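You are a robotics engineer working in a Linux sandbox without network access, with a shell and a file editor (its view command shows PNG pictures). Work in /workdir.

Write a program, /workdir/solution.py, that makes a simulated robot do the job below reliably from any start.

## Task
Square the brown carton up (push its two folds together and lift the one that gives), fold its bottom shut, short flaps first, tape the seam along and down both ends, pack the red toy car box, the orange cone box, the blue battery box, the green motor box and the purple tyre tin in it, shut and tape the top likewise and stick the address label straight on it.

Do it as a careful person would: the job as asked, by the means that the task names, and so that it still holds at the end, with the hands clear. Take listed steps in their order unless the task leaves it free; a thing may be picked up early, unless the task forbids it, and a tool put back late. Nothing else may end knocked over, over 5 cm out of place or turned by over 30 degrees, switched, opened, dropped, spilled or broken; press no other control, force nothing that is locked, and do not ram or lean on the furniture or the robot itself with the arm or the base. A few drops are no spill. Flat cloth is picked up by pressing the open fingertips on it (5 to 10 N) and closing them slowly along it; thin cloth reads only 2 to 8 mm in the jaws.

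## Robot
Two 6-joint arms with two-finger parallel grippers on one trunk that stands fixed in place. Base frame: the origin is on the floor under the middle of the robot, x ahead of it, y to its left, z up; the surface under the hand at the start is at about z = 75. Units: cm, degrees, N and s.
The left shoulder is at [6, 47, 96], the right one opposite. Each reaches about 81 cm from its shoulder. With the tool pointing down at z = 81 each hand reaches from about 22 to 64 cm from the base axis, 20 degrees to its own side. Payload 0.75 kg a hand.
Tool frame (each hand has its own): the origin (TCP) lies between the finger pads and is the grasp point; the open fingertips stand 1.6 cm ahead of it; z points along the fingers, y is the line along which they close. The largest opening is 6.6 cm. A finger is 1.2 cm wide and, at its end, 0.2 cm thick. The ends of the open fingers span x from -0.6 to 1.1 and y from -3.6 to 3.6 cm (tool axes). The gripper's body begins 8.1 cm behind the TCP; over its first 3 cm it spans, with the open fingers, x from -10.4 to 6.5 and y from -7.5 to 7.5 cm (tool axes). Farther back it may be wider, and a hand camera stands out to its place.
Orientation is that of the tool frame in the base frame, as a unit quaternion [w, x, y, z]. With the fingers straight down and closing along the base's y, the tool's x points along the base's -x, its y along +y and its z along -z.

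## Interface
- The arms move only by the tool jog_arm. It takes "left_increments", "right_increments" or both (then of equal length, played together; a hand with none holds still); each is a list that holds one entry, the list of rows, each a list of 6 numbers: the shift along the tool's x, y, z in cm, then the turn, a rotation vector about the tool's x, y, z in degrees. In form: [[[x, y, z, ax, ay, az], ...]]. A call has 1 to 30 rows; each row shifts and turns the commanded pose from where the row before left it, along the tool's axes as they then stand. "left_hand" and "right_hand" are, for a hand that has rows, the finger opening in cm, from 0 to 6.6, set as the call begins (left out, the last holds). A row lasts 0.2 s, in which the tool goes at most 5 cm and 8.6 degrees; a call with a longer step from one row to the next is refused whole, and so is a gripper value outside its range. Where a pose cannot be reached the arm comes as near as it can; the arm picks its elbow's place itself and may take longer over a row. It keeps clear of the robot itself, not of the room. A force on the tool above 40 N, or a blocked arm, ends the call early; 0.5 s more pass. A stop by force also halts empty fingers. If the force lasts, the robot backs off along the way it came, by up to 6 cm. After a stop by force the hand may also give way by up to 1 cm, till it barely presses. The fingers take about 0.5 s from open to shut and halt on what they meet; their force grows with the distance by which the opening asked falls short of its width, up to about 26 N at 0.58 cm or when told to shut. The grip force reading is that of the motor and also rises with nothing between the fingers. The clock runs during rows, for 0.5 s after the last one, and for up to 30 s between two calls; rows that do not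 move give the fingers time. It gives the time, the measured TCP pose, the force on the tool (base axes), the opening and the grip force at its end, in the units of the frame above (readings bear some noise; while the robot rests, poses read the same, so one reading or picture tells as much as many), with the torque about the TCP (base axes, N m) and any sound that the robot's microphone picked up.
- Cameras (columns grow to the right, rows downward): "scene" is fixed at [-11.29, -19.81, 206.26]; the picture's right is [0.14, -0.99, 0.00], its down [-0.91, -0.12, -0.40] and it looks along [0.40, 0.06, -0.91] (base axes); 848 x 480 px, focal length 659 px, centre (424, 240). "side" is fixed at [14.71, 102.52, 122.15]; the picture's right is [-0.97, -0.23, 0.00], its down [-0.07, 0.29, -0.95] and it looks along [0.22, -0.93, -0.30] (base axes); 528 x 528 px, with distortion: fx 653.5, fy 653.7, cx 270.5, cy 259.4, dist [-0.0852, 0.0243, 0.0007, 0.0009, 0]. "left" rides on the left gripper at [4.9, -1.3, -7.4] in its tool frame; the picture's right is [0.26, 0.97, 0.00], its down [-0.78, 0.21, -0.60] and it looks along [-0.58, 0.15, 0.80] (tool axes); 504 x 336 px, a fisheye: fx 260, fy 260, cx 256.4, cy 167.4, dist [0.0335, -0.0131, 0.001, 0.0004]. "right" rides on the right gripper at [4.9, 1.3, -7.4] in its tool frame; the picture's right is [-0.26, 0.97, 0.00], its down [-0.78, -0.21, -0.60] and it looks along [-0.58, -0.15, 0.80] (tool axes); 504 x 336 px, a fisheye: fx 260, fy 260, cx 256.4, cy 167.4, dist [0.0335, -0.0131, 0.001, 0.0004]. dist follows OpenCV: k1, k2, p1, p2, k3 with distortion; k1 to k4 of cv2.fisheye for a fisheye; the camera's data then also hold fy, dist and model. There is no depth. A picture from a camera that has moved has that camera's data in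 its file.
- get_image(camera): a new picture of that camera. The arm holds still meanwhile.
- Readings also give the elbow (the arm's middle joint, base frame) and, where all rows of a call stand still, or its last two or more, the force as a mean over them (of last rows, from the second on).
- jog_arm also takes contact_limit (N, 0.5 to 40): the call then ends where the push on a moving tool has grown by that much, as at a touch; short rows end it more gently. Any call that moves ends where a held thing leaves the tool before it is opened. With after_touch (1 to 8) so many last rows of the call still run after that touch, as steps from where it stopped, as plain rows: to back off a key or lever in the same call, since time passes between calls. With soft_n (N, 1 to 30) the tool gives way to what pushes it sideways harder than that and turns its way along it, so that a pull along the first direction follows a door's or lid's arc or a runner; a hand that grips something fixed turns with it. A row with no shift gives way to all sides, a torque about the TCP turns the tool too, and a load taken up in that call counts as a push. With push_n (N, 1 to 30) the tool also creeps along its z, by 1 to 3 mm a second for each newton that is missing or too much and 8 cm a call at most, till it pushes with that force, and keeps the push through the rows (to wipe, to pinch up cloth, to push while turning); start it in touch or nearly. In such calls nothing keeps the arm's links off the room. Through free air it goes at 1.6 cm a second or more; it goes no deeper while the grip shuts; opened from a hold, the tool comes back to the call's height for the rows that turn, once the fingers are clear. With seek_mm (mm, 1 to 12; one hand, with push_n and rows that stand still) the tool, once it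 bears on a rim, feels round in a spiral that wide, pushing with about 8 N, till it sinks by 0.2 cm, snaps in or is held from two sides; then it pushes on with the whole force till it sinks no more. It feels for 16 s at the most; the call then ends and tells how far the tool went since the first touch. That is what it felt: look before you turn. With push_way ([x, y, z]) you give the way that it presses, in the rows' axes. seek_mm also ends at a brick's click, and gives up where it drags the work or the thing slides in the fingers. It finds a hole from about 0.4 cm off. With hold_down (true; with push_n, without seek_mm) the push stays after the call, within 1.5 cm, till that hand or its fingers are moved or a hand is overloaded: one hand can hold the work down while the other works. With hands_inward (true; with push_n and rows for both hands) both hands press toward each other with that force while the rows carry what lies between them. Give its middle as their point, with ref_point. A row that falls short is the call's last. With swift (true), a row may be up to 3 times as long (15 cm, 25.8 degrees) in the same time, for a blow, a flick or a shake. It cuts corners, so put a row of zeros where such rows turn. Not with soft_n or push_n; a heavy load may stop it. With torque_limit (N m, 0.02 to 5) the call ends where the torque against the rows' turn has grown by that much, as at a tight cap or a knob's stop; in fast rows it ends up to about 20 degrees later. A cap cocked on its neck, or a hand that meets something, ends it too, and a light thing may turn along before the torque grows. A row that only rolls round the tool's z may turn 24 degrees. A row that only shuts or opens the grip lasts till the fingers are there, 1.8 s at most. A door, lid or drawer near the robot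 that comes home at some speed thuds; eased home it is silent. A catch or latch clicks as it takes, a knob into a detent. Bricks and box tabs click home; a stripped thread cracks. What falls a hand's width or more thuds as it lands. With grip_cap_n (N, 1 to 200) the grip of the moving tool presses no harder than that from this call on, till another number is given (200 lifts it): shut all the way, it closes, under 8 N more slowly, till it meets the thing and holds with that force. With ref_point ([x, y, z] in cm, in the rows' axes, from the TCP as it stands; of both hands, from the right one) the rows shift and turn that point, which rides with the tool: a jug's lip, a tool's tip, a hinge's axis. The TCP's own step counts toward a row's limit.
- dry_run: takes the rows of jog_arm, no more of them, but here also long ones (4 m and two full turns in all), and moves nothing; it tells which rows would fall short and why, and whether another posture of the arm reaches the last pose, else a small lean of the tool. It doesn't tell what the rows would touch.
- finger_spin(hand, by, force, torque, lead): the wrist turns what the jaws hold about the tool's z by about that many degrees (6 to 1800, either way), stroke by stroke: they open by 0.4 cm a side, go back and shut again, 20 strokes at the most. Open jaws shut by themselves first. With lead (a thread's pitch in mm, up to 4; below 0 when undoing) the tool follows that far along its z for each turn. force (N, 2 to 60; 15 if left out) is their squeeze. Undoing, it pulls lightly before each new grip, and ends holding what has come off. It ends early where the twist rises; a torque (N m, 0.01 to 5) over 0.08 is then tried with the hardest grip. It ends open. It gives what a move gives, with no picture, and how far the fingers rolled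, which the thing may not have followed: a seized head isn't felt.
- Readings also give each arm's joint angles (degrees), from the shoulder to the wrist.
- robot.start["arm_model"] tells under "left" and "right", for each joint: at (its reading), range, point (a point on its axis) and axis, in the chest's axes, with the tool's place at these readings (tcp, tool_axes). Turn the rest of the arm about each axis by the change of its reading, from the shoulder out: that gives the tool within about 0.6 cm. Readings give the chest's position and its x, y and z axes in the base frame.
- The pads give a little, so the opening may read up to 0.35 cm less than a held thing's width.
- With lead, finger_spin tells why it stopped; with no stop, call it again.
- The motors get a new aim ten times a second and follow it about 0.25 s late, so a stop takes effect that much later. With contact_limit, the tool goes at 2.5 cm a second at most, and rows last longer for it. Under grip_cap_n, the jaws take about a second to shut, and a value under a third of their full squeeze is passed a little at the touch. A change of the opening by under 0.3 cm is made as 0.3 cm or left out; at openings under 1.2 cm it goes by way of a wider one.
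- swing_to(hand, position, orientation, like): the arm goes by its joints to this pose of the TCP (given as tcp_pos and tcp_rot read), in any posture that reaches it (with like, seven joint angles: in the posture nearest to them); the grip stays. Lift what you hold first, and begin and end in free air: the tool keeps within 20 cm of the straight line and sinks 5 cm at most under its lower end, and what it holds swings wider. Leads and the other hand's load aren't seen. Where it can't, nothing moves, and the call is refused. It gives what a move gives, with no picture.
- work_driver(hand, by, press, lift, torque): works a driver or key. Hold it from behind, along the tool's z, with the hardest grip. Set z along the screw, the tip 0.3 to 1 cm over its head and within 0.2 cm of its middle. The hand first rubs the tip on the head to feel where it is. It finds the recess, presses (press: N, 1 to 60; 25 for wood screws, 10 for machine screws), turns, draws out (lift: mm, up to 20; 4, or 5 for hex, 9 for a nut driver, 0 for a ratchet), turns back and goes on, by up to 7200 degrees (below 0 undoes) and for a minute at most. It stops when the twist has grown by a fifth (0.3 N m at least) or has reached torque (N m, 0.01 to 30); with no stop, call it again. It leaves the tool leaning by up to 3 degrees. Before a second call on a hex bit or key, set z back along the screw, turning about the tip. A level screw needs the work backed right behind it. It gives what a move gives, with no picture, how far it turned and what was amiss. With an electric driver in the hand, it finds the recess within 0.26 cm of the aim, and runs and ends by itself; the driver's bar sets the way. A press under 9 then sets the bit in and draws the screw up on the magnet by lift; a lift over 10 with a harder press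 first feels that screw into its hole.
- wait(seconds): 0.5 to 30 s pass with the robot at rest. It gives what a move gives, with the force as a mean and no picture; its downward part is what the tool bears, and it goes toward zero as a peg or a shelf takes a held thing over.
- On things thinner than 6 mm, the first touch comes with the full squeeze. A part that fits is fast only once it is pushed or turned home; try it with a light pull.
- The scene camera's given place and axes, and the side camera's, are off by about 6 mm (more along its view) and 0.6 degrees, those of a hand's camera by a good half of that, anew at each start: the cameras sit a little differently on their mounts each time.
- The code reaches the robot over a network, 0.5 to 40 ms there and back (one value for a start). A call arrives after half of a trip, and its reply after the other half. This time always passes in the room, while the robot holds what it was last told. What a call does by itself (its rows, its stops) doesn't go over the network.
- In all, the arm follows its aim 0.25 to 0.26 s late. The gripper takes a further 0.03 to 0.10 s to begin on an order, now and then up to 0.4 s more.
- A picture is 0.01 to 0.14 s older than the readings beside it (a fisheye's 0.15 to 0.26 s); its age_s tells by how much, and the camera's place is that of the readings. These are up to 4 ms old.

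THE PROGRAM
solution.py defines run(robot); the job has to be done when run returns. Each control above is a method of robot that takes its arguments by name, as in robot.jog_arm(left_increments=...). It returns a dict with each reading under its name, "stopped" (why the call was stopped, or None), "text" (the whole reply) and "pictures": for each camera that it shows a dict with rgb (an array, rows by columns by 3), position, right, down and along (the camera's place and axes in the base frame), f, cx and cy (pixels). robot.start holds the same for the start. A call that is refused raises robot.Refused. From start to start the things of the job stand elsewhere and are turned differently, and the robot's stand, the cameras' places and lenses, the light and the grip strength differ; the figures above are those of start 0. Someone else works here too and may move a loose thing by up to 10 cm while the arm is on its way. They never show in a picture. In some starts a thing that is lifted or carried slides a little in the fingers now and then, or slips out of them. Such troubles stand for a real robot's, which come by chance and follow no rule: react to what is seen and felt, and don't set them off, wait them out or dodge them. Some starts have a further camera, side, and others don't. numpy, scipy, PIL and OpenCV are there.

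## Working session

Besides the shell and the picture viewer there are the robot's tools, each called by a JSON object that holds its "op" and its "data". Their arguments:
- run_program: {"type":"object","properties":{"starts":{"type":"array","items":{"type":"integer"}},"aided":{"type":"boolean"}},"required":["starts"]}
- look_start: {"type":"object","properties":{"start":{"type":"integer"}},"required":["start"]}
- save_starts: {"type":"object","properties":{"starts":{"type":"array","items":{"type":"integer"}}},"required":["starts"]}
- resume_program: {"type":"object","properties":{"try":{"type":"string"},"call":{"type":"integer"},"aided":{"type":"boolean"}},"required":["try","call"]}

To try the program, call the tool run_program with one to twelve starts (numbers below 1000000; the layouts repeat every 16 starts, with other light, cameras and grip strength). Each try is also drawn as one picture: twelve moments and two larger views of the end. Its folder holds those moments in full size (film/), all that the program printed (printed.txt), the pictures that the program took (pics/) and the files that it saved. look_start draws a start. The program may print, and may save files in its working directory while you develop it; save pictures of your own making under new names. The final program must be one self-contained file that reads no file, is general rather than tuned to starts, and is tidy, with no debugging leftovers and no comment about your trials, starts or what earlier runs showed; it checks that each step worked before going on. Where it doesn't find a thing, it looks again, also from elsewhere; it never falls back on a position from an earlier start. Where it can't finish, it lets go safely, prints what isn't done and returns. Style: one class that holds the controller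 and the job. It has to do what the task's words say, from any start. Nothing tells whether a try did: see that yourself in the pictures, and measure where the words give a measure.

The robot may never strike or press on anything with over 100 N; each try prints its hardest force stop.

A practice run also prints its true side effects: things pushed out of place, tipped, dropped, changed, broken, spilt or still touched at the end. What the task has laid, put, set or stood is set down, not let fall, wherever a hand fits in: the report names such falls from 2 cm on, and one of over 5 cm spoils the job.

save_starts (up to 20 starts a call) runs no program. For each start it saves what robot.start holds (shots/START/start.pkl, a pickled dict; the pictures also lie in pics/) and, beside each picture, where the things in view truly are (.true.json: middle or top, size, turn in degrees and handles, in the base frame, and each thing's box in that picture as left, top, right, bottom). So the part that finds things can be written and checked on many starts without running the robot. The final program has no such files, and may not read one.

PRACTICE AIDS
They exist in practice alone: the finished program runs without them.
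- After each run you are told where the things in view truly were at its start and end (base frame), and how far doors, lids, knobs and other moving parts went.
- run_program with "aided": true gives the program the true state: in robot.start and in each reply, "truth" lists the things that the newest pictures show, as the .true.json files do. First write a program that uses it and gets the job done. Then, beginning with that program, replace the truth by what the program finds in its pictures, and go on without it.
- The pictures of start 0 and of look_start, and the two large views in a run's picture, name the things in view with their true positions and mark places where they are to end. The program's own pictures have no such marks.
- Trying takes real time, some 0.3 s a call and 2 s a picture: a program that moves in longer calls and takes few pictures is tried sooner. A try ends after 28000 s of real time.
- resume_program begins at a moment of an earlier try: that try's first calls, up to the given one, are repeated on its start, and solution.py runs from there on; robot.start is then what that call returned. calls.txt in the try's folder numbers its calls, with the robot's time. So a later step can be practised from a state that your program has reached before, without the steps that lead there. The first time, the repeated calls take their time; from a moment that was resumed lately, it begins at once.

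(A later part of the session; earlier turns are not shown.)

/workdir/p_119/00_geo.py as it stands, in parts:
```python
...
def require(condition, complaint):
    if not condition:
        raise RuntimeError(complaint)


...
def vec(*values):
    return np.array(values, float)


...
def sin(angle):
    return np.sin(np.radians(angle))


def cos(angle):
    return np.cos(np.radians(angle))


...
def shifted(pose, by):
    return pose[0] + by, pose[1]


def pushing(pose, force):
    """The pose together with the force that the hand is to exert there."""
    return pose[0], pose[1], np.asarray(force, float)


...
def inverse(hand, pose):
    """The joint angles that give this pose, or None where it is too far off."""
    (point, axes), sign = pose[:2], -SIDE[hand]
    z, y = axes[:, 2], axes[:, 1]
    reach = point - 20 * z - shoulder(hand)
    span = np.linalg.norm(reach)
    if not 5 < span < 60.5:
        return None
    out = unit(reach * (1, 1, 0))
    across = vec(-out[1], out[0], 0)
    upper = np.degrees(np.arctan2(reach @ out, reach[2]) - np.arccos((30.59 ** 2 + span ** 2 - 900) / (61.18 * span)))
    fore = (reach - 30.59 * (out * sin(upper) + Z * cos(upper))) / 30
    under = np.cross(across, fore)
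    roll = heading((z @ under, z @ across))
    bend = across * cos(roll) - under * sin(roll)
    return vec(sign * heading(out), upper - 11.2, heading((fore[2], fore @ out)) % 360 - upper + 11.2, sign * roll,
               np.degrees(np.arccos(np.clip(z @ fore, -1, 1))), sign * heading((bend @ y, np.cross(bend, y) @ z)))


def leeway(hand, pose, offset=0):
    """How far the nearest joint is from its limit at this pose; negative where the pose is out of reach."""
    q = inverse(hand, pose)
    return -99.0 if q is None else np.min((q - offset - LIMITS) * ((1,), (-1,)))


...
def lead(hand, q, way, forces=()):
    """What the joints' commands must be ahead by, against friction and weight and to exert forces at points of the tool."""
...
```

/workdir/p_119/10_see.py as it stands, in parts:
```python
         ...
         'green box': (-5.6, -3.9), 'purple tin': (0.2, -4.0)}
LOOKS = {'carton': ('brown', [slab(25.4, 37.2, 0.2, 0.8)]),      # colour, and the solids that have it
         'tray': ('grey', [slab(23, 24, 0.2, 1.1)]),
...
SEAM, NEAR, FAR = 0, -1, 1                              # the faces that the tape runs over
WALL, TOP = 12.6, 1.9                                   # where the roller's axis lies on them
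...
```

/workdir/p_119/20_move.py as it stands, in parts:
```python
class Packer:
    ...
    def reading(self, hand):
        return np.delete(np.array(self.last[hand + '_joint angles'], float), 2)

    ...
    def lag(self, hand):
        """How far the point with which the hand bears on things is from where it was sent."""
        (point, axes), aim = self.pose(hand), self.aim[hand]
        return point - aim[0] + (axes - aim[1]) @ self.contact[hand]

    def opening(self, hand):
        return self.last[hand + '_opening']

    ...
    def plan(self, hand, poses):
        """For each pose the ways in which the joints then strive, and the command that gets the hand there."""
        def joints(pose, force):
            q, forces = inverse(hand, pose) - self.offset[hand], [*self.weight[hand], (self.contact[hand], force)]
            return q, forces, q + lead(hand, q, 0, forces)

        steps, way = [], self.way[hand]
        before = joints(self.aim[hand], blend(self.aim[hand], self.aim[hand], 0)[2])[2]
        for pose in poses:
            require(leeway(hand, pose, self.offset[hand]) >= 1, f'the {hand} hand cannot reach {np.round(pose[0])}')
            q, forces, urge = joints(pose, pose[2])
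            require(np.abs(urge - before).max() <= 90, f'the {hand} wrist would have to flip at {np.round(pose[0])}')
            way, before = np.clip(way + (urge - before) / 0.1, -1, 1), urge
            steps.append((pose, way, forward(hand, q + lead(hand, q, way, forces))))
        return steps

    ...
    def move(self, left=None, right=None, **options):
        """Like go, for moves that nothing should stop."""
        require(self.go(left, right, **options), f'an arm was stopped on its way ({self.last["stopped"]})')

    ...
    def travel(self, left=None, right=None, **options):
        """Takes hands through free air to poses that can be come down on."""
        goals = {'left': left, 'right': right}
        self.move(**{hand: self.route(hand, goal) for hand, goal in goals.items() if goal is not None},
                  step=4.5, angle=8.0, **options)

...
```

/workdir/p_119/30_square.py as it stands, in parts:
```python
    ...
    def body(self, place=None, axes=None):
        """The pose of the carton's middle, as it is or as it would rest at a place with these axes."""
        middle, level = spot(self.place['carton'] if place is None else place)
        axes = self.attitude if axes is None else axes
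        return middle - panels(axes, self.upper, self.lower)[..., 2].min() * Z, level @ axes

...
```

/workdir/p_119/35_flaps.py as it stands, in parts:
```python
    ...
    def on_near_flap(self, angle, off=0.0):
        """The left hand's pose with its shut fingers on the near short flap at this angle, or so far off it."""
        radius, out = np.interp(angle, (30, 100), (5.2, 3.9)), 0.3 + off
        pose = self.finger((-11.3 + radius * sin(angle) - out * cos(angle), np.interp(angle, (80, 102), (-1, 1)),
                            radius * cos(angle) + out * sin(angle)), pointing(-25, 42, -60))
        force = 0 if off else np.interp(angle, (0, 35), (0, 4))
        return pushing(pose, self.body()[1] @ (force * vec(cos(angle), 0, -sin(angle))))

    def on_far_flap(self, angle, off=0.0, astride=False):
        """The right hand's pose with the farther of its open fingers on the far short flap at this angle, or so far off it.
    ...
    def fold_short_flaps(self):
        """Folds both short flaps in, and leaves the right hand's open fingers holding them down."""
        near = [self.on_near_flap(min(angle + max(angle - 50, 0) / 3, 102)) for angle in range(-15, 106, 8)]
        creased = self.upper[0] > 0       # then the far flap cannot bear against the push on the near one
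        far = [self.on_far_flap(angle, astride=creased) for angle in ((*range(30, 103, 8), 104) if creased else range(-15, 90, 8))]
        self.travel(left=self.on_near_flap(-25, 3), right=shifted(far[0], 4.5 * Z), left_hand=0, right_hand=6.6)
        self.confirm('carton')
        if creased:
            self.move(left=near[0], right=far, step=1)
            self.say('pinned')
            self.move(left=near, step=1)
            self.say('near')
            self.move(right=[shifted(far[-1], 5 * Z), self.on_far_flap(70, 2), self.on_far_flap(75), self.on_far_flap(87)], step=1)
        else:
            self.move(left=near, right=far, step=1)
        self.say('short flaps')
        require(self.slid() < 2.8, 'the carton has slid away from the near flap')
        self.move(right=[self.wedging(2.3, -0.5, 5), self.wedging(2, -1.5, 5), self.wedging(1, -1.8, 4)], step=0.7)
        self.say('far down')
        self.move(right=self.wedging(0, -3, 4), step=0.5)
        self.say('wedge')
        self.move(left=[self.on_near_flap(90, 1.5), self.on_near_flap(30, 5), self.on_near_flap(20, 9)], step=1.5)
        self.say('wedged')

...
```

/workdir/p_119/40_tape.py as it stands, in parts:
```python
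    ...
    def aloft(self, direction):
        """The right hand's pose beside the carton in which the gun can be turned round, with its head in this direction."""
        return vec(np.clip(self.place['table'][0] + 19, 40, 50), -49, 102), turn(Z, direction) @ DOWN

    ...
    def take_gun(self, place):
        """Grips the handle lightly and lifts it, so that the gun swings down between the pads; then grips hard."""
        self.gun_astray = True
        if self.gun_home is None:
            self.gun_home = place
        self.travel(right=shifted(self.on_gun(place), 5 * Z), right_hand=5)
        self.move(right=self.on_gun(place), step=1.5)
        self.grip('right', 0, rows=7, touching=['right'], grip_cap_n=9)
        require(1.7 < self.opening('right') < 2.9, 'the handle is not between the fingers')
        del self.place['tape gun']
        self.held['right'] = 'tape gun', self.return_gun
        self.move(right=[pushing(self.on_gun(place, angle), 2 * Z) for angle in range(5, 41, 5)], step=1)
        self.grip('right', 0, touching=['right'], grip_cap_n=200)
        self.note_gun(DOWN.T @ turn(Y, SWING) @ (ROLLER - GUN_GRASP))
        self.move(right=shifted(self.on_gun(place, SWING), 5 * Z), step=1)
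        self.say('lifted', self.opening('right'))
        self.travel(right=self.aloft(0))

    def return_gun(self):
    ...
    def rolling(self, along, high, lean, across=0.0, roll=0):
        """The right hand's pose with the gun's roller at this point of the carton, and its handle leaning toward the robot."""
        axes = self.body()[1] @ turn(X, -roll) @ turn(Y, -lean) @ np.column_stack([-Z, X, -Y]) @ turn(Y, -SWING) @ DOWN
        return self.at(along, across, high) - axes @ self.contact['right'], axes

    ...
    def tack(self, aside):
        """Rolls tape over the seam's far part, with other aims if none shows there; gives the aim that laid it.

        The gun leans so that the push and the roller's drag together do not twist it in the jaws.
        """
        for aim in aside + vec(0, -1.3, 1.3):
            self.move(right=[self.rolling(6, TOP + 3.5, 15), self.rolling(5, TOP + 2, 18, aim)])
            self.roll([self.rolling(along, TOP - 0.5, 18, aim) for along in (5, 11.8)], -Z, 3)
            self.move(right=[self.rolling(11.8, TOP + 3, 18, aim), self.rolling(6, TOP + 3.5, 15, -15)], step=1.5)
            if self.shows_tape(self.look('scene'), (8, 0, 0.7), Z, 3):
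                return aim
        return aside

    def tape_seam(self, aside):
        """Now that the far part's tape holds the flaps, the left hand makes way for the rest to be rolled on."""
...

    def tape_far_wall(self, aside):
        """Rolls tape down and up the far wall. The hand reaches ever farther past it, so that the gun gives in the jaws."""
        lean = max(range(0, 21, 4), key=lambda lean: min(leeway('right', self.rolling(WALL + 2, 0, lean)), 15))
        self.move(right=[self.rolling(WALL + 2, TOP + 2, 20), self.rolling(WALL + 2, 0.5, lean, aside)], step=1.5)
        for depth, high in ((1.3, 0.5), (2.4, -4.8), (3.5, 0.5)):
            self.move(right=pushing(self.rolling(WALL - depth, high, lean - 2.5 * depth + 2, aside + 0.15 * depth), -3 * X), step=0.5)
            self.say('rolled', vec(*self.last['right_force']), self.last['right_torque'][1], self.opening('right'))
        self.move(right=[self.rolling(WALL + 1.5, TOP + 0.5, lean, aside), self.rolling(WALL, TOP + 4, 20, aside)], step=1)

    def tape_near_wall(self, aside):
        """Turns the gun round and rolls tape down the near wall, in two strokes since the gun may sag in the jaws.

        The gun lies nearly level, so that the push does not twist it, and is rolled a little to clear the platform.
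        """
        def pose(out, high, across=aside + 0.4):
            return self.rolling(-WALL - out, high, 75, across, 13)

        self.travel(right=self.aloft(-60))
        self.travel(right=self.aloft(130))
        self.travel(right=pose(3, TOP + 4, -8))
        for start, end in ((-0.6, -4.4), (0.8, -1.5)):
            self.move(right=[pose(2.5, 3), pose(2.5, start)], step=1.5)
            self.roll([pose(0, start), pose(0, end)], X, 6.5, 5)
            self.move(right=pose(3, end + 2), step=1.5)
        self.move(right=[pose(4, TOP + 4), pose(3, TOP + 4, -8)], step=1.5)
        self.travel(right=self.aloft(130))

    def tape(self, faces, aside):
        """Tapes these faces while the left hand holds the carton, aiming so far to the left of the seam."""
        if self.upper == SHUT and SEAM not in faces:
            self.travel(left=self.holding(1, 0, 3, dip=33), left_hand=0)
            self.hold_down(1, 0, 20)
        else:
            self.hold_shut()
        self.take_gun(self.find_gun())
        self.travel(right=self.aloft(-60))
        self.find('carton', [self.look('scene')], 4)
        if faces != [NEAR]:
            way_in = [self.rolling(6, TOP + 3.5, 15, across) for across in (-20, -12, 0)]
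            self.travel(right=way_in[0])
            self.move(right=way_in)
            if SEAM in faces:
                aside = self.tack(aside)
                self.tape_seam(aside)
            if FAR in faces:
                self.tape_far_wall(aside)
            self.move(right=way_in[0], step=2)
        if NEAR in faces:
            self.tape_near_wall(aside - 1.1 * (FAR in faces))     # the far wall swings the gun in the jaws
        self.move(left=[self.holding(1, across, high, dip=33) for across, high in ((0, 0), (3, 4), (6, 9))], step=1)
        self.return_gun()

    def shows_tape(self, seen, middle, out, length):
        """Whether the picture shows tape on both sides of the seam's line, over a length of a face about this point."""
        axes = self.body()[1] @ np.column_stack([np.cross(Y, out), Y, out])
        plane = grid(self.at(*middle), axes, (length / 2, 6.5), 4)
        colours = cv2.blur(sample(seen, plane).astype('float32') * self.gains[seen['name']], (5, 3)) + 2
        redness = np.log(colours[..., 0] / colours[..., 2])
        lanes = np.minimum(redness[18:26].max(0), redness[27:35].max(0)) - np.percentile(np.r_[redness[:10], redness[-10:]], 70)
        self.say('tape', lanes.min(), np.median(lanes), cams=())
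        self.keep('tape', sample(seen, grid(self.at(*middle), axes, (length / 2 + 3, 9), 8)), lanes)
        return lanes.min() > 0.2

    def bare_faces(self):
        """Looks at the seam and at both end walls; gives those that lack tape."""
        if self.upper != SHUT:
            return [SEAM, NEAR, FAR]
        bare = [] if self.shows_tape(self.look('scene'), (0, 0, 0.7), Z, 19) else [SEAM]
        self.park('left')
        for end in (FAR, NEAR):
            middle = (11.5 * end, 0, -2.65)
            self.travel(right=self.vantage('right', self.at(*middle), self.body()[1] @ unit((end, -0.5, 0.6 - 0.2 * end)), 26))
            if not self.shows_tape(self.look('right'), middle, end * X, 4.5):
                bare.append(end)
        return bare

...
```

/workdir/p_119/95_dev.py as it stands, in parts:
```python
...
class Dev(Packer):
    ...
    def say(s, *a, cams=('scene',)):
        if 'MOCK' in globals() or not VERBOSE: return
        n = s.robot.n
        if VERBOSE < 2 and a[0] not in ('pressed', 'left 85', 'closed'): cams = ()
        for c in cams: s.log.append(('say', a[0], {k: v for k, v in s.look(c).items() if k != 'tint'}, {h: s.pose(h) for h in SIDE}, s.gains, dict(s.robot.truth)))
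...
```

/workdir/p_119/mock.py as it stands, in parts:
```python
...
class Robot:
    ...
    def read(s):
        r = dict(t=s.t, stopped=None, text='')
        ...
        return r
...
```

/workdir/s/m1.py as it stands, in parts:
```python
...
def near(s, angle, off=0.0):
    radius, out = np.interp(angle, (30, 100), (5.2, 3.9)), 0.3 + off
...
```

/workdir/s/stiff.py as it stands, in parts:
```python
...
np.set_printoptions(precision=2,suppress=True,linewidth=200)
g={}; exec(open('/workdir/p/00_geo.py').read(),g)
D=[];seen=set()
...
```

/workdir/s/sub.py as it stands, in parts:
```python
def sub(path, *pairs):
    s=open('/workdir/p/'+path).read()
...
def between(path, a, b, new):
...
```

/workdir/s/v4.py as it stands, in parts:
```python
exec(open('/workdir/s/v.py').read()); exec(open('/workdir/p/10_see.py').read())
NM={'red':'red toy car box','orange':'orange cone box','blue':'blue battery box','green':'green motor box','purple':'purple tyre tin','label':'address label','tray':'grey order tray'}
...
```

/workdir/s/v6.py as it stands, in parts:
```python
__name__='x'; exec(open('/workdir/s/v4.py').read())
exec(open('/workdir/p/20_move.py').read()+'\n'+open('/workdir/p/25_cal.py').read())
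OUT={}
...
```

View /workdir/v/a.png

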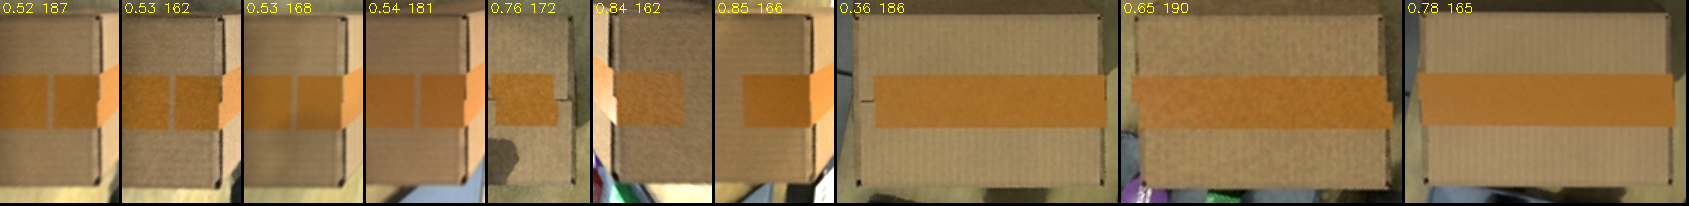

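```bash
cd /workdir; python - <<'E'
exec(open('s/sub.py').read())
# 1 near flap
sub('35_flaps.py',
("force = 0 if off else np.interp(angle, (0, 35), (0, 4))\n        return pushing(pose, self.body()[1] @ (force * vec(cos(angle), 0, -sin(angle))))",
 "force = 0 if off else np.interp(angle, (0, 35, 70, 102), (0, 4, 4, 7))\n        return pushing(pose, self.body()[1] @ (force * vec(cos(angle), 0, -sin(angle))))"),
("""            self.move(left=near, step=1)
            self.say('near')
            self.move(right=[shifted(far[-1], 5 * Z), self.on_far_flap(70, 2), self.on_far_flap(75), self.on_far_flap(87)], step=1)
        else:
            self.move(left=near, right=far, step=1)
""","""        self.move(left=near, right=None if creased else far, step=1)
        self.say('near')
        for extra in (3, 6, 9):
            if self.lag('left')[2] > 0.8:
                self.move(left=pushing(near[-1], near[-1][2] - extra * Z))
                self.say('harder')
        if creased:
            self.move(right=[shifted(far[-1], 5 * Z), self.on_far_flap(70, 2), self.on_far_flap(75), self.on_far_flap(87)], step=1)
"""))
# 2 far wall, order
between('40_tape.py','    def tape_far_wall','    def tape_near_wall','''    def tape_far_wall(self, aside):
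        """Rolls tape down and up the far wall. The hand reaches ever farther past it, since the gun gives in the jaws."""
        def pose(depth, high):
            return self.rolling(WALL - depth, high, lean + np.interp(depth, (0.8, 4), (0, -8)), aside + 0.15 * max(depth, 0))

        lean = max(range(0, 21, 4), key=lambda lean: min(leeway('right', self.rolling(WALL + 2, 0, lean)), 15))
        self.move(right=[self.rolling(WALL + 2, TOP + 2, 20), pose(-2, 0.5)], step=1.5)
        for start, end in ((0.3, -5), (-5, 1.2)):
            self.move(right=[pose(-1, start)] * 3, step=1)
            self.move(right=[pushing(pose(1.5, start), -3 * X), pushing(pose(4, end), -3 * X)], step=0.8)
            self.say('rolled', vec(*self.last['right_force']), self.last['right_torque'][1], self.opening('right'))
        self.move(right=[self.rolling(WALL - 1, TOP + 1.5, lean, aside), self.rolling(WALL, TOP + 4, 20, aside)], step=1)

''')
sub('40_tape.py',
("def pose(out, high, across=aside + 0.4):","def pose(out, high, across=aside + 0.8):"),
("((-0.6, -4.4), (0.8, -1.5))","((-0.4, -4.7), (1.1, -1.5))"),
("""        self.travel(right=self.aloft(-60))
        self.travel(right=self.aloft(130))
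        self.travel(right=pose(3, TOP + 4, -8))""","""        self.travel(right=self.aloft(-60))
        self.travel(right=self.aloft(130))
        self.travel(right=pose(3, TOP + 4, -8))"""),
("""        if faces != [NEAR]:
            way_in = [self.rolling(6, TOP + 3.5, 15, across) for across in (-20, -12, 0)]
            self.travel(right=way_in[0])
            self.move(right=way_in)
            if SEAM in faces:
                aside = self.tack(aside)
                self.tape_seam(aside)
            if FAR in faces:
                self.tape_far_wall(aside)
            self.move(right=way_in[0], step=2)
        if NEAR in faces:
            self.tape_near_wall(aside - 1.1 * (FAR in faces))     # the far wall swings the gun in the jaws
""","""        way_in = [self.rolling(6, TOP + 3.5, 15, across) for across in (-20, -12, 0)]
        if SEAM in faces:
            self.travel(right=way_in[0])
            self.move(right=way_in)
            aside = self.tack(aside)
            self.tape_seam(aside)
            self.move(right=way_in[0], step=2)
        if NEAR in faces:
            self.tape_near_wall(aside)
        if FAR in faces:        # last, since it twists the gun in the jaws
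            self.travel(right=self.aloft(-60))
            self.travel(right=way_in[0])
            self.move(right=way_in)
            self.tape_far_wall(aside)
            self.move(right=way_in[0], step=2)
"""),
("""                return aim
        return aside
""","""                return aim
        raise RuntimeError('the gun lays no tape')
"""),
("""        self.say('lifted', self.opening('right'))
""","""        self.say('lifted', self.opening('right'))
        require(2.03 < self.opening('right') < 2.5, 'the handle sits badly between the fingers')
"""),
("return lanes.min() > 0.2","return lanes.min() > max(0.2, 0.6 * np.median(lanes))"),
("(0, 0, 0.7), Z, 19)","(0, 0, 0.7), Z, 19.5)"))
# 4 robust joints
sub('20_move.py',
("""        def joints(pose, force):
            q, forces = inverse(hand, pose) - self.offset[hand], [*self.weight[hand], (self.contact[hand], force)]
            return q, forces, q + lead(hand, q, 0, forces)
""","""        def joints(pose, force):
            q = self.reading(hand) if inverse(hand, pose) is None else inverse(hand, pose) - self.offset[hand]
            forces = [*self.weight[hand], (self.contact[hand], force)]
            return q, forces, q + lead(hand, q, 0, forces)
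"""))
# 5 stowing dip
s=open('p/45_pack.py').read().replace('61','STOWING'); open('p/45_pack.py','w').write(s)
sub('10_see.py',("LOOKS = {'carton'","STOWING = 58                                            # the dip at which the hand's body fits between the long flaps\nLOOKS = {'carton'"))
E
grep -n STOWING p/*.py | cut -c1-170; grep -h "lifted" runs/11[6-9]*/log.txt | awk '{print $3}' | sort | uniq -c; grep -n "def route" -A8 p/20_move.py | head -12; p/b; N=13 python p/mock.py 12 3 5
```

```text
p/10_see.py:169:STOWING = 58                                            # the dip at which the hand's body fits between the long flaps
p/45_pack.py:75:                worst = min(worst, max(self.ease('right', name, place + (0, 0, turned), STOWING) for turned in (0, 180)))
p/45_pack.py:91:        self.pick(name, ['right'], [STOWING])
p/45_pack.py:95:        self.travel(right=self.on_thing(name, slot, STOWING, 20.5, tilt=tilt))
p/45_pack.py:97:        self.put('right', name, slot, STOWING, 5, 20.5, tilt)
p/45_pack.py:110:            if self.grasps(name, self.place[name], ['right'], [STOWING])[0][0] < 3:
p/45_pack.py:111:                hand, dip = self.pick(name, SIDE, (STOWING, 75, 90))
      1 1.94
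      8 2.16
      7 2.17
     19 2.18
      7 2.19
     49 2.2
     27 2.21
     18 2.22
     29 2.23
      6 2.24
      7 2.25
      5 2.26
162:    def route(self, hand, goal):
163-        """Poses that take the hand to the goal by its joints, raised where something is in the way."""
164-        require(leeway(hand, goal) >= 0, f'the {hand} hand cannot reach {np.round(goal[0])}')
165-        start = self.aim[hand]
166-        ends = [shifted(pose, max(0, self.deficit(hand, pose)) * Z) for pose in (start, goal)]
167-        a, b = [inverse(hand, high if leeway(hand, high) > 0 else low) for high, low in zip(ends, (start, goal))]
168-        fine = [forward(hand, q) for q in np.linspace(a, b, 40)]
169-        cost = np.cumsum([0] + [max(np.linalg.norm(v[0] - u[0]) / 4.0, np.linalg.norm(spin_of(u[1].T @ v[1])) / 7.0,
170-                                    np.abs(b - a).max() / 39 / 10.0) for u, v in zip(fine, fine[1:])])
1  the carton up lim=((12.8,l,5,977),3) arms=((8.1,974),3) room=((0.0,r,907,top),5) speed=((-10.0,l,1724),12)
2 standing it up lim=((28.3,r,4,1018),12) arms=((19.4,1018),5) room=((1.1,r,1014,plat),3) speed=((-11.3,r,1018),12)
3 ts bottom shut lim=((19.5,l,4,1116),3) arms=((0.7,1184),12) room=((9.3,l,1153,plat),3) speed=((-10.9,l,1148),12)
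4 ing its bottom lim=((6.2,r,5,1446),12) arms=((1.5,1396),3) room=((-1.8,r,1265,tabl),3) speed=((-13.8,r,1417),12)
5 urning it over lim=((14.3,r,5,1015),3) arms=((14.6,1059),12) room=((1.7,l,1067,purp),12) speed=((-9.9,r,1022),3)
6 ng the red box lim=((9.6,l,1,1597),5) arms=((18.9,1551),3) room=((0.4,r,1610,top),3) speed=((-11.1,r,1608),3)
7 the orange box lim=((17.8,l,1,1597),12) arms=((20.7,1551),3) room=((0.1,l,1597,top),5) speed=((-10.8,l,1596),3)
8 g the blue box lim=((14.9,l,1,1597),12) arms=((18.3,1551),3) room=((0.0,l,1558,tabl),12) speed=((-11.1,r,1608),3)
9  the green box lim=((10.4,r,4,1611),12) arms=((18.6,1551),3) room=((1.7,l,1568,top),3) speed=((-10.7,r,1551),3)
10 the purple tin lim=((15.2,r,1,1561),3) arms=((21.9,1551),12) room=((1.7,l,1568,top),12) speed=((-11.2,r,1551),3)
11 g its top shut lim=((20.1,l,4,1116),3) arms=((0.7,1167),12) room=((3.8,l,1153,plat),3) speed=((-11.8,l,1148),12)
12 taping its top lim=((13.8,l,1,1384),12) arms=((1.3,1396),12) room=((-1.8,r,1265,tabl),3) speed=((-14.5,r,1429),12)
13 g the label on lim=((18.9,l,1,1643),12) arms=((1.4,1676),12) room=((1.5,l,1645,labe),12) speed=((-9.9,l,1641),5)
time 1116
```

```bash
cd /workdir; python - <<'E'
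exec(open('s/sub.py').read())
sub('20_move.py',
("""            q = self.reading(hand) if inverse(hand, pose) is None else inverse(hand, pose) - self.offset[hand]
            forces = [*self.weight[hand], (self.contact[hand], force)]
""","""            q, forces = inverse(hand, pose) - self.offset[hand], [*self.weight[hand], (self.contact[hand], force)]
"""),
("        steps, way = [], self.way[hand]\n","        steps, way, least = [], self.way[hand], min(1, leeway(hand, self.aim[hand], self.offset[hand]) - 1)\n"),
("self.offset[hand]) >= 1, f'the {hand} hand cannot reach {np.round(pose[0])}')","self.offset[hand]) >= least, f'the {hand} hand cannot reach {np.round(pose[0])}')"))
sub('00_geo.py',
("if not 5 < span < 60.5:","if not 5 < span < 60.591:"),
("    upper = np.degrees(np.arctan2(reach @ out, reach[2]) - np.arccos((30.59 ** 2 + span ** 2 - 900) / (61.18 * span)))",
 "    upper = np.degrees(np.arctan2(reach @ out, reach[2]) - np.arccos(min((30.59 ** 2 + span ** 2 - 900) / (61.18 * span), 1)))"))
E
p/b; printf 'TRIES = 3\nLAST = 5\n' >> solution.py; python -c "
import ast;ast.parse(open('solution.py').read())"
```

```text
(no output)
```

{"op": "run_program", "data": {"starts": [179,186,187,188,204,162,172,190,176,181,165,169], "aided": true}}

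```text
start 179: the program ran to its end; ended at 1243 s after 581 calls; force stops 0; side effects: none; picture: runs/120_start179/film.png
truly, at the start (base frame, cm): brown carton middle [38.3, -6.0, 75.2], turned -101.0 degrees; red toy car box middle [32.7, 24.3, 77.2], turned -90.0 degrees; brown carton inside top [33.9, -5.2, 82.8], turned -101.0 degrees; orange cone box middle [40.1, 24.7, 77.0], turned -90.0 degrees; blue battery box middle [47.0, 21.5, 77.2], turned -90.0 degrees; green motor box middle [41.1, 13.5, 76.9], turned -90.0 degrees; purple tyre tin middle [33.1, 13.1, 77.2], turned -90.0 degrees; address label middle [59.4, 12.7, 82.5], turned -83.0 degrees; brown carton front bottom flap middle [29.6, -4.3, 75.2], turned to 0.0 degrees (shut 90.0, open 0.0); brown carton left wall middle [39.0, -2.6, 75.8], turned to 2.0 degrees (shut 90.0, open 0.0); brown carton left bottom flap middle [30.6, -0.9, 75.8], turned to 0.0 degrees (shut 90.0, open 0.0); brown carton back wall middle [35.4, -20.7, 76.1], turned to 178.0 degrees (shut 90.0, open 0.0); brown carton back bottom flap middle [26.7, -19.0, 76.1], turned to 0.0 degrees (shut 90.0, open 0.0); grey order tray middle [39.5, 19.5, 75.6], turned -90.0 degrees; brown carton right wall middle [34.7, -24.2, 75.4], turned to 2.0 degrees (shut 90.0, open 0.0); brown carton front top flap middle [47.0, -7.7, 75.2], turned to 0.0 degrees (shut 90.0, open 0.0)
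truly, at the end (base frame, cm): brown carton middle [41.7, -4.8, 87.6], turned 170.0 degrees; red toy car box middle [32.7, 24.3, 77.2], turned -90.0 degrees; brown carton inside top [40.4, -12.4, 92.1], turned 170.0 degrees; orange cone box middle [40.1, 24.7, 77.0], turned -90.0 degrees; blue battery box middle [47.0, 21.5, 77.2], turned -90.0 degrees; green motor box middle [41.1, 13.5, 76.9], turned -90.0 degrees; purple tyre tin middle [33.1, 13.1, 77.2], turned -90.0 degrees; address label middle [59.4, 12.7, 82.5], turned -83.0 degrees; red tape gun middle [46.2, -43.4, 77.9], turned 11.0 degrees; brown carton back wall middle [38.5, -19.9, 87.6], turned to 92.3 degrees (shut 90.0, open 0.0); brown carton back top flap middle [38.5, -19.8, 78.8], turned to 0.8 degrees (shut 90.0, open 0.0); brown carton back bottom flap middle [39.1, -16.1, 93.0], turned to 86.2 degrees (shut 90.0, open 0.0); brown carton right bottom flap middle [32.8, -11.2, 92.3], turned to 90.0 degrees (shut 90.0, open 0.0); brown carton right wall middle [29.1, -10.4, 87.6], turned to 87.7 degrees (shut 90.0, open 0.0); brown carton left bottom flap middle [47.4, -13.5, 92.3], turned to 90.0 degrees (shut 90.0, open 0.0); notebook middle [63.0, -68.0, 75.6], turned -6.0 degrees
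truly, parts that move: brown carton front bottom flap turns from 90 (shut) to 0 (open) degrees: 0 at the start, -2.7 to 90.4 on the way, 90.3 at the end; brown carton left wall turns from 90 (shut) to 0 (open) degrees: 2 at the start, 2 to 91.6 on the way, 87.7 at the end; brown carton left bottom flap turns from 90 (shut) to 0 (open) degrees: 0 at the start, 0 to 107.6 on the way, 90 at the end; brown carton back wall turns from 90 (shut) to 0 (open) degrees: 178 at the start, 88.4 to 178 on the way, 92.3 at the end; brown carton back bottom flap turns from 90 (shut) to 0 (open) degrees: 0 at the start, -3 to 90.4 on the way, 86.2 at the end; brown carton right wall turns from 90 (shut) to 0 (open) degrees: 2 at the start, 2 to 91.6 on the way, 87.7 at the end; brown carton front top flap turns from 90 (shut) to 0 (open) degrees: 0 at the start, -0.1 to 2 on the way, 0.5 at the end; brown carton right bottom flap turns from 90 (shut) to 0 (open) degrees: -0 at the start, -0 to 106.3 on the way, 90 at the end
While taping its bottom: some of the tape is missing
ALL DONE

start 186: the program ran to its end; ended at 498 s after 225 calls; force stops 0; side effects: none; picture: runs/120_start186/film.png
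truly, at the start (base frame, cm): red toy car box middle [49.0, 25.5, 77.2], turned -179.0 degrees; brown carton inside top [45.6, -8.3, 82.8], turned -95.0 degrees; orange cone box middle [49.5, 18.1, 77.0], turned -179.0 degrees; blue battery box middle [46.5, 11.1, 77.2], turned -179.0 degrees; green motor box middle [38.4, 16.9, 76.9], turned -179.0 degrees; purple tyre tin middle [37.8, 24.9, 77.2], turned -179.0 degrees; address label middle [61.9, 7.8, 82.5], turned -93.0 degrees; brown carton front bottom flap middle [41.2, -7.9, 75.2], turned to 0.0 degrees (shut 90.0, open 0.0); brown carton left bottom flap middle [41.9, -4.5, 75.8], turned to 0.0 degrees (shut 90.0, open 0.0); brown carton back bottom flap middle [39.8, -22.8, 76.1], turned to 0.0 degrees (shut 90.0, open 0.0); grey order tray middle [44.3, 18.6, 75.6], turned -179.0 degrees; brown carton right bottom flap middle [39.9, -26.4, 75.4], turned to -0.0 degrees (shut 90.0, open 0.0); brown carton left wall middle [50.3, -5.2, 75.8], turned to 2.0 degrees (shut 90.0, open 0.0); brown carton back wall middle [48.6, -23.6, 76.1], turned to 178.0 degrees (shut 90.0, open 0.0); brown carton right wall middle [48.3, -27.2, 75.4], turned to 2.0 degrees (shut 90.0, open 0.0); brown carton left top flap middle [58.8, -6.0, 75.8], turned to 0.0 degrees (shut 90.0, open 0.0)
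truly, at the end (base frame, cm): brown carton middle [42.2, -4.0, 87.6], turned 168.0 degrees; red toy car box middle [49.0, 25.5, 77.2], turned -179.0 degrees; brown carton inside top [40.6, -11.5, 92.1], turned 168.0 degrees; orange cone box middle [49.5, 18.1, 77.0], turned -179.0 degrees; blue battery box middle [46.5, 11.1, 77.2], turned -179.0 degrees; green motor box middle [38.4, 16.9, 76.9], turned -179.0 degrees; purple tyre tin middle [37.8, 24.9, 77.2], turned -179.0 degrees; address label middle [61.9, 7.8, 82.5], turned -93.0 degrees; red tape gun middle [52.4, -51.0, 77.9], turned -5.0 degrees; notebook middle [68.0, -73.0, 75.6], turned -6.0 degrees; brown carton back wall middle [38.5, -18.9, 87.6], turned to 92.2 degrees (shut 90.0, open 0.0); brown carton back top flap middle [38.5, -18.9, 78.8], turned to 0.2 degrees (shut 90.0, open 0.0); brown carton back bottom flap middle [39.3, -15.2, 92.8], turned to 89.4 degrees (shut 90.0, open 0.0)
truly, parts that move: brown carton front bottom flap turns from 90 (shut) to 0 (open) degrees: 0 at the start, -3.4 to 90.4 on the way, 90.3 at the end; brown carton left bottom flap turns from 90 (shut) to 0 (open) degrees: 0 at the start, 0 to 108.8 on the way, 90 at the end; brown carton back bottom flap turns from 90 (shut) to 0 (open) degrees: 0 at the start, -1.4 to 90.4 on the way, 89.4 at the end; brown carton right bottom flap turns from 90 (shut) to 0 (open) degrees: -0 at the start, -0 to 109.7 on the way, 90 at the end; brown carton left wall turns from 90 (shut) to 0 (open) degrees: 2 at the start, 2 to 91.9 on the way, 87.8 at the end; brown carton back wall turns from 90 (shut) to 0 (open) degrees: 178 at the start, 88.1 to 178 on the way, 92.2 at the end; brown carton right wall turns from 90 (shut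) to 0 (open) degrees: 2 at the start, 2 to 91.9 on the way, 87.8 at the end; brown carton left top flap turns from 90 (shut) to 0 (open) degrees: 0 at the start, 0 to 0 on the way, 0 at the end
ALL DONE

start 187: the program ran to its end; ended at 476 s after 219 calls; force stops 0; side effects: none; picture: runs/120_start187/film.png
truly, at the start (base frame, cm): brown carton middle [41.1, -3.0, 75.2], turned -92.0 degrees; red toy car box middle [27.7, 29.3, 77.2], turned -90.0 degrees; brown carton inside top [36.6, -2.9, 82.8], turned -92.0 degrees; orange cone box middle [35.1, 29.7, 77.0], turned -90.0 degrees; blue battery box middle [42.0, 26.5, 77.2], turned -90.0 degrees; green motor box middle [36.1, 18.5, 76.9], turned -90.0 degrees; purple tyre tin middle [28.1, 18.1, 77.2], turned -90.0 degrees; address label middle [53.8, 17.8, 82.5], turned -86.0 degrees; brown carton left bottom flap middle [32.7, 0.8, 75.8], turned to 0.0 degrees (shut 90.0, open 0.0); brown carton front bottom flap middle [32.2, -2.7, 75.2], turned to 0.0 degrees (shut 90.0, open 0.0); brown carton left wall middle [41.2, 0.5, 75.8], turned to 2.0 degrees (shut 90.0, open 0.0); brown carton left top flap middle [49.7, 0.3, 75.8], turned to 0.0 degrees (shut 90.0, open 0.0); brown carton back bottom flap middle [31.8, -17.7, 76.1], turned to 0.0 degrees (shut 90.0, open 0.0); brown carton front top flap middle [50.0, -3.3, 75.2], turned to 0.0 degrees (shut 90.0, open 0.0); grey order tray middle [34.5, 24.5, 75.6], turned -90.0 degrees; brown carton back wall middle [40.6, -18.0, 76.1], turned to 178.0 degrees (shut 90.0, open 0.0)
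truly, at the end (base frame, cm): brown carton middle [39.0, -5.3, 87.6], turned 171.0 degrees; red toy car box middle [27.7, 29.3, 77.2], turned -90.0 degrees; brown carton inside top [37.7, -12.9, 92.1], turned 171.0 degrees; orange cone box middle [35.1, 29.7, 77.0], turned -90.0 degrees; blue battery box middle [42.0, 26.5, 77.2], turned -90.0 degrees; green motor box middle [36.1, 18.5, 76.9], turned -90.0 degrees; purple tyre tin middle [28.1, 18.1, 77.2], turned -90.0 degrees; address label middle [53.8, 17.8, 82.5], turned -86.0 degrees; red tape gun middle [43.2, -40.4, 77.9], turned 7.0 degrees; brown carton back wall middle [35.8, -20.3, 87.6], turned to 92.6 degrees (shut 90.0, open 0.0); brown carton back top flap middle [35.8, -20.3, 78.8], turned to 0.5 degrees (shut 90.0, open 0.0); brown carton back bottom flap middle [36.5, -16.6, 92.7], turned to 90.3 degrees (shut 90.0, open 0.0); brown carton right bottom flap middle [30.1, -11.8, 92.3], turned to 90.0 degrees (shut 90.0, open 0.0); brown carton right wall middle [26.4, -11.0, 87.6], turned to 87.4 degrees (shut 90.0, open 0.0); brown carton left bottom flap middle [44.7, -13.9, 92.3], turned to 90.0 degrees (shut 90.0, open 0.0); brown carton right top flap middle [26.4, -11.0, 79.2], turned to 0.0 degrees (shut 90.0, open 0.0)
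truly, parts that move: brown carton left bottom flap turns from 90 (shut) to 0 (open) degrees: 0 at the start, 0 to 107.3 on the way, 90 at the end; brown carton front bottom flap turns from 90 (shut) to 0 (open) degrees: 0 at the start, -3.2 to 90.4 on the way, 90.3 at the end; brown carton left wall turns from 90 (shut) to 0 (open) degrees: 2 at the start, 2 to 92.1 on the way, 87.4 at the end; brown carton left top flap turns from 90 (shut) to 0 (open) degrees: 0 at the start, 0 to 0 on the way, 0 at the end; brown carton back bottom flap turns from 90 (shut) to 0 (open) degrees: 0 at the start, -1.5 to 90.3 on the way, 90.3 at the end; brown carton front top flap turns from 90 (shut) to 0 (open) degrees: 0 at the start, 0 to 2.1 on the way, 1.9 at the end; brown carton back wall turns from 90 (shut) to 0 (open) degrees: 178 at the start, 87.9 to 178 on the way, 92.6 at the end; brown carton right bottom flap turns from 90 (shut) to 0 (open) degrees: -0 at the start, -0 to 109.5 on the way, 90 at the end
ALL DONE

start 188: the program ran to its end; ended at 500 s after 228 calls; force stops 0; side effects: none; picture: runs/120_start188/film.png
truly, at the start (base frame, cm): brown carton middle [51.6, -11.4, 75.2], turned -95.0 degrees; red toy car box middle [42.7, 24.3, 77.2], turned -90.0 degrees; brown carton inside top [47.1, -11.0, 82.8], turned -95.0 degrees; orange cone box middle [50.1, 24.7, 77.0], turned -90.0 degrees; blue battery box middle [57.0, 21.5, 77.2], turned -90.0 degrees; green motor box middle [51.1, 13.5, 76.9], turned -90.0 degrees; purple tyre tin middle [43.1, 13.1, 77.2], turned -90.0 degrees; address label middle [68.2, 12.8, 82.5], turned -85.0 degrees; brown carton front bottom flap middle [42.7, -10.7, 75.2], turned to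 0.0 degrees (shut 90.0, open 0.0); brown carton left bottom flap middle [43.4, -7.2, 75.8], turned to 0.0 degrees (shut 90.0, open 0.0); brown carton back bottom flap middle [41.5, -25.6, 76.1], turned to 0.0 degrees (shut 90.0, open 0.0); grey order tray middle [49.5, 19.5, 75.6], turned -90.0 degrees; brown carton right bottom flap middle [41.6, -29.1, 75.4], turned to -0.0 degrees (shut 90.0, open 0.0); brown carton left wall middle [51.8, -7.9, 75.8], turned to 2.0 degrees (shut 90.0, open 0.0); brown carton back wall middle [50.4, -26.3, 76.1], turned to 178.0 degrees (shut 90.0, open 0.0); brown carton right wall middle [50.1, -29.8, 75.4], turned to 2.0 degrees (shut 90.0, open 0.0)
truly, at the end (base frame, cm): brown carton middle [44.6, -4.4, 87.6], turned 168.0 degrees; red toy car box middle [42.7, 24.3, 77.2], turned -90.0 degrees; brown carton inside top [43.0, -11.9, 92.1], turned 168.0 degrees; orange cone box middle [50.1, 24.7, 77.0], turned -90.0 degrees; blue battery box middle [57.0, 21.5, 77.2], turned -90.0 degrees; green motor box middle [51.1, 13.5, 76.9], turned -90.0 degrees; purple tyre tin middle [43.1, 13.1, 77.2], turned -90.0 degrees; address label middle [68.2, 12.8, 82.5], turned -85.0 degrees; red tape gun middle [54.2, -45.1, 77.9], turned -9.0 degrees; brown carton back wall middle [40.7, -19.3, 87.6], turned to 92.6 degrees (shut 90.0, open 0.0); brown carton back top flap middle [40.7, -19.3, 78.8], turned to 0.1 degrees (shut 90.0, open 0.0); brown carton back bottom flap middle [41.5, -15.6, 92.7], turned to 89.5 degrees (shut 90.0, open 0.0); notebook middle [73.0, -68.0, 75.6], turned -6.0 degrees; brown carton left bottom flap middle [49.9, -13.3, 92.3], turned to 90.0 degrees (shut 90.0, open 0.0); brown carton left wall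 middle [53.6, -14.3, 87.6], turned to 87.4 degrees (shut 90.0, open 0.0); brown carton right bottom flap middle [35.4, -10.5, 92.3], turned to 90.0 degrees (shut 90.0, open 0.0)
truly, parts that move: brown carton front bottom flap turns from 90 (shut) to 0 (open) degrees: 0 at the start, -3.7 to 90.3 on the way, 90.3 at the end; brown carton left bottom flap turns from 90 (shut) to 0 (open) degrees: 0 at the start, 0 to 111.3 on the way, 90 at the end; brown carton back bottom flap turns from 90 (shut) to 0 (open) degrees: 0 at the start, -1.5 to 90.3 on the way, 89.5 at the end; brown carton right bottom flap turns from 90 (shut) to 0 (open) degrees: -0 at the start, -0 to 102.3 on the way, 90 at the end; brown carton left wall turns from 90 (shut) to 0 (open) degrees: 2 at the start, 2 to 90.6 on the way, 87.4 at the end; brown carton back wall turns from 90 (shut) to 0 (open) degrees: 178 at the start, 89.4 to 178 on the way, 92.6 at the end; brown carton right wall turns from 90 (shut) to 0 (open) degrees: 2 at the start, 2 to 90.6 on the way, 87.4 at the end; brown carton left top flap turns from 90 (shut) to 0 (open) degrees: 0 at the start, 0 to 0 on the way, 0 at the end
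ALL DONE

start 204: the program ran to its end; ended at 503 s after 229 calls; force stops 0; side effects: none; picture: runs/120_start204/film.png
truly, at the start (base frame, cm): brown carton middle [51.6, -11.4, 75.2], turned -95.0 degrees; red toy car box middle [42.7, 24.3, 77.2], turned -90.0 degrees; brown carton inside top [47.1, -11.0, 82.8], turned -95.0 degrees; orange cone box middle [50.1, 24.7, 77.0], turned -90.0 degrees; blue battery box middle [57.0, 21.5, 77.2], turned -90.0 degrees; green motor box middle [51.1, 13.5, 76.9], turned -90.0 degrees; purple tyre tin middle [43.1, 13.1, 77.2], turned -90.0 degrees; address label middle [68.2, 12.8, 82.5], turned -85.0 degrees; brown carton front bottom flap middle [42.7, -10.7, 75.2], turned to 0.0 degrees (shut 90.0, open 0.0); brown carton left bottom flap middle [43.4, -7.2, 75.8], turned to 0.0 degrees (shut 90.0, open 0.0); brown carton back bottom flap middle [41.5, -25.6, 76.1], turned to 0.0 degrees (shut 90.0, open 0.0); brown carton left wall middle [51.8, -7.9, 75.8], turned to 2.0 degrees (shut 90.0, open 0.0); brown carton back wall middle [50.4, -26.3, 76.1], turned to 178.0 degrees (shut 90.0, open 0.0); grey order tray middle [49.5, 19.5, 75.6], turned -90.0 degrees; brown carton left top flap middle [60.3, -8.6, 75.8], turned to 0.0 degrees (shut 90.0, open 0.0); brown carton front top flap middle [60.4, -12.1, 75.2], turned to 0.0 degrees (shut 90.0, open 0.0)
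truly, at the end (base frame, cm): brown carton middle [44.6, -4.7, 87.6], turned 168.0 degrees; red toy car box middle [42.7, 24.3, 77.2], turned -90.0 degrees; brown carton inside top [43.1, -12.2, 92.1], turned 168.0 degrees; orange cone box middle [50.1, 24.7, 77.0], turned -90.0 degrees; blue battery box middle [57.0, 21.5, 77.2], turned -90.0 degrees; green motor box middle [51.1, 13.5, 76.9], turned -90.0 degrees; purple tyre tin middle [43.1, 13.1, 77.2], turned -90.0 degrees; address label middle [68.2, 12.8, 82.5], turned -85.0 degrees; red tape gun middle [54.2, -45.3, 77.9], turned -10.0 degrees; brown carton back wall middle [40.9, -19.6, 87.6], turned to 92.6 degrees (shut 90.0, open 0.0); brown carton back top flap middle [40.9, -19.6, 78.8], turned to 0.1 degrees (shut 90.0, open 0.0); brown carton back bottom flap middle [41.7, -15.8, 92.7], turned to 89.5 degrees (shut 90.0, open 0.0); notebook middle [73.0, -68.0, 75.6], turned -6.0 degrees; brown carton left bottom flap middle [50.0, -13.5, 92.3], turned to 90.0 degrees (shut 90.0, open 0.0); brown carton left wall middle [53.7, -14.4, 87.6], turned to 87.4 degrees (shut 90.0, open 0.0); brown carton right bottom flap middle [35.5, -10.8, 92.3], turned to 90.0 degrees (shut 90.0, open 0.0)
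truly, parts that move: brown carton front bottom flap turns from 90 (shut) to 0 (open) degrees: 0 at the start, -3.2 to 90.3 on the way, 90.3 at the end; brown carton left bottom flap turns from 90 (shut) to 0 (open) degrees: 0 at the start, 0 to 112.3 on the way, 90 at the end; brown carton back bottom flap turns from 90 (shut) to 0 (open) degrees: 0 at the start, -2 to 90.3 on the way, 89.5 at the end; brown carton left wall turns from 90 (shut) to 0 (open) degrees: 2 at the start, 2 to 89.8 on the way, 87.4 at the end; brown carton back wall turns from 90 (shut) to 0 (open) degrees: 178 at the start, 90.2 to 178 on the way, 92.6 at the end; brown carton left top flap turns from 90 (shut) to 0 (open) degrees: 0 at the start, 0 to 0 on the way, 0 at the end; brown carton front top flap turns from 90 (shut) to 0 (open) degrees: 0 at the start, -0.1 to 1.8 on the way, 1.6 at the end; reverse button slides from 0 (shut) to 2 (open) mm: -0 at the start, -0 to -0 on the way, -0 at the end
ALL DONE

start 162: the program ran to its end; ended at 533 s after 251 calls; force stops 0; side effects: none; picture: runs/120_start162/film.png
truly, at the start (base frame, cm): brown carton middle [37.9, -3.6, 75.2], turned -80.0 degrees; red toy car box middle [27.7, 29.3, 77.2], turned -90.0 degrees; brown carton inside top [33.5, -4.4, 82.8], turned -80.0 degrees; orange cone box middle [35.1, 29.7, 77.0], turned -90.0 degrees; blue battery box middle [42.0, 26.5, 77.2], turned -90.0 degrees; green motor box middle [36.1, 18.5, 76.9], turned -90.0 degrees; purple tyre tin middle [28.1, 18.1, 77.2], turned -90.0 degrees; address label middle [53.8, 16.8, 82.5], turned -90.0 degrees; brown carton left wall middle [37.3, -0.2, 75.8], turned to 2.0 degrees (shut 90.0, open 0.0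); brown carton left bottom flap middle [29.0, -1.6, 75.8], turned to 0.0 degrees (shut 90.0, open 0.0); brown carton front bottom flap middle [29.2, -5.1, 75.2], turned to 0.0 degrees (shut 90.0, open 0.0); brown carton left top flap middle [45.7, 1.3, 75.8], turned to 0.0 degrees (shut 90.0, open 0.0); brown carton front top flap middle [46.7, -2.1, 75.2], turned to 0.0 degrees (shut 90.0, open 0.0); brown carton back wall middle [40.5, -18.4, 76.1], turned to 178.0 degrees (shut 90.0, open 0.0); brown carton back bottom flap middle [31.7, -19.9, 76.1], turned to 0.0 degrees (shut 90.0, open 0.0); brown carton back top flap middle [49.2, -16.9, 76.1], turned to 0.0 degrees (shut 90.0, open 0.0)
truly, at the end (base frame, cm): brown carton middle [40.6, -3.9, 87.6], turned 173.0 degrees; red toy car box middle [27.7, 29.3, 77.2], turned -90.0 degrees; brown carton inside top [39.6, -11.5, 92.1], turned 173.0 degrees; orange cone box middle [35.1, 29.7, 77.0], turned -90.0 degrees; blue battery box middle [42.0, 26.5, 77.2], turned -90.0 degrees; green motor box middle [36.1, 18.5, 76.9], turned -90.0 degrees; purple tyre tin middle [28.1, 18.1, 77.2], turned -90.0 degrees; address label middle [53.8, 16.8, 82.5], turned -90.0 degrees; red tape gun middle [43.3, -39.0, 77.9], turned 5.0 degrees; brown carton back wall middle [38.0, -19.1, 87.6], turned to 92.6 degrees (shut 90.0, open 0.0); brown carton back top flap middle [38.0, -19.0, 78.8], turned to 0.3 degrees (shut 90.0, open 0.0); brown carton back bottom flap middle [38.5, -15.3, 92.7], turned to 89.5 degrees (shut 90.0, open 0.0); brown carton right bottom flap middle [32.0, -10.7, 92.3], turned to 90.0 degrees (shut 90.0, open 0.0); brown carton right wall middle [28.2, -10.1, 87.6], turned to 87.4 degrees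 (shut 90.0, open 0.0); brown carton right top flap middle [28.2, -10.1, 79.2], turned to -0.0 degrees (shut 90.0, open 0.0); notebook middle [58.0, -63.0, 75.6], turned -6.0 degrees
truly, parts that move: brown carton left wall turns from 90 (shut) to 0 (open) degrees: 2 at the start, 2 to 90.4 on the way, 87.4 at the end; brown carton left bottom flap turns from 90 (shut) to 0 (open) degrees: 0 at the start, 0 to 113.3 on the way, 90 at the end; brown carton front bottom flap turns from 90 (shut) to 0 (open) degrees: 0 at the start, -2.9 to 90.4 on the way, 90.3 at the end; brown carton left top flap turns from 90 (shut) to 0 (open) degrees: 0 at the start, 0 to 0 on the way, 0 at the end; brown carton front top flap turns from 90 (shut) to 0 (open) degrees: 0 at the start, -0.1 to 1.6 on the way, 1.5 at the end; brown carton back wall turns from 90 (shut) to 0 (open) degrees: 178 at the start, 89.6 to 178 on the way, 92.6 at the end; brown carton back bottom flap turns from 90 (shut) to 0 (open) degrees: 0 at the start, -3.1 to 90.3 on the way, 89.5 at the end; brown carton back top flap turns from 90 (shut) to 0 (open) degrees: 0 at the start, -1.9 to 2 on the way, 0.3 at the end
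ALL DONE

start 172: the program ran to its end; ended at 526 s after 243 calls; force stops 0; side effects: none; picture: runs/120_start172/film.png
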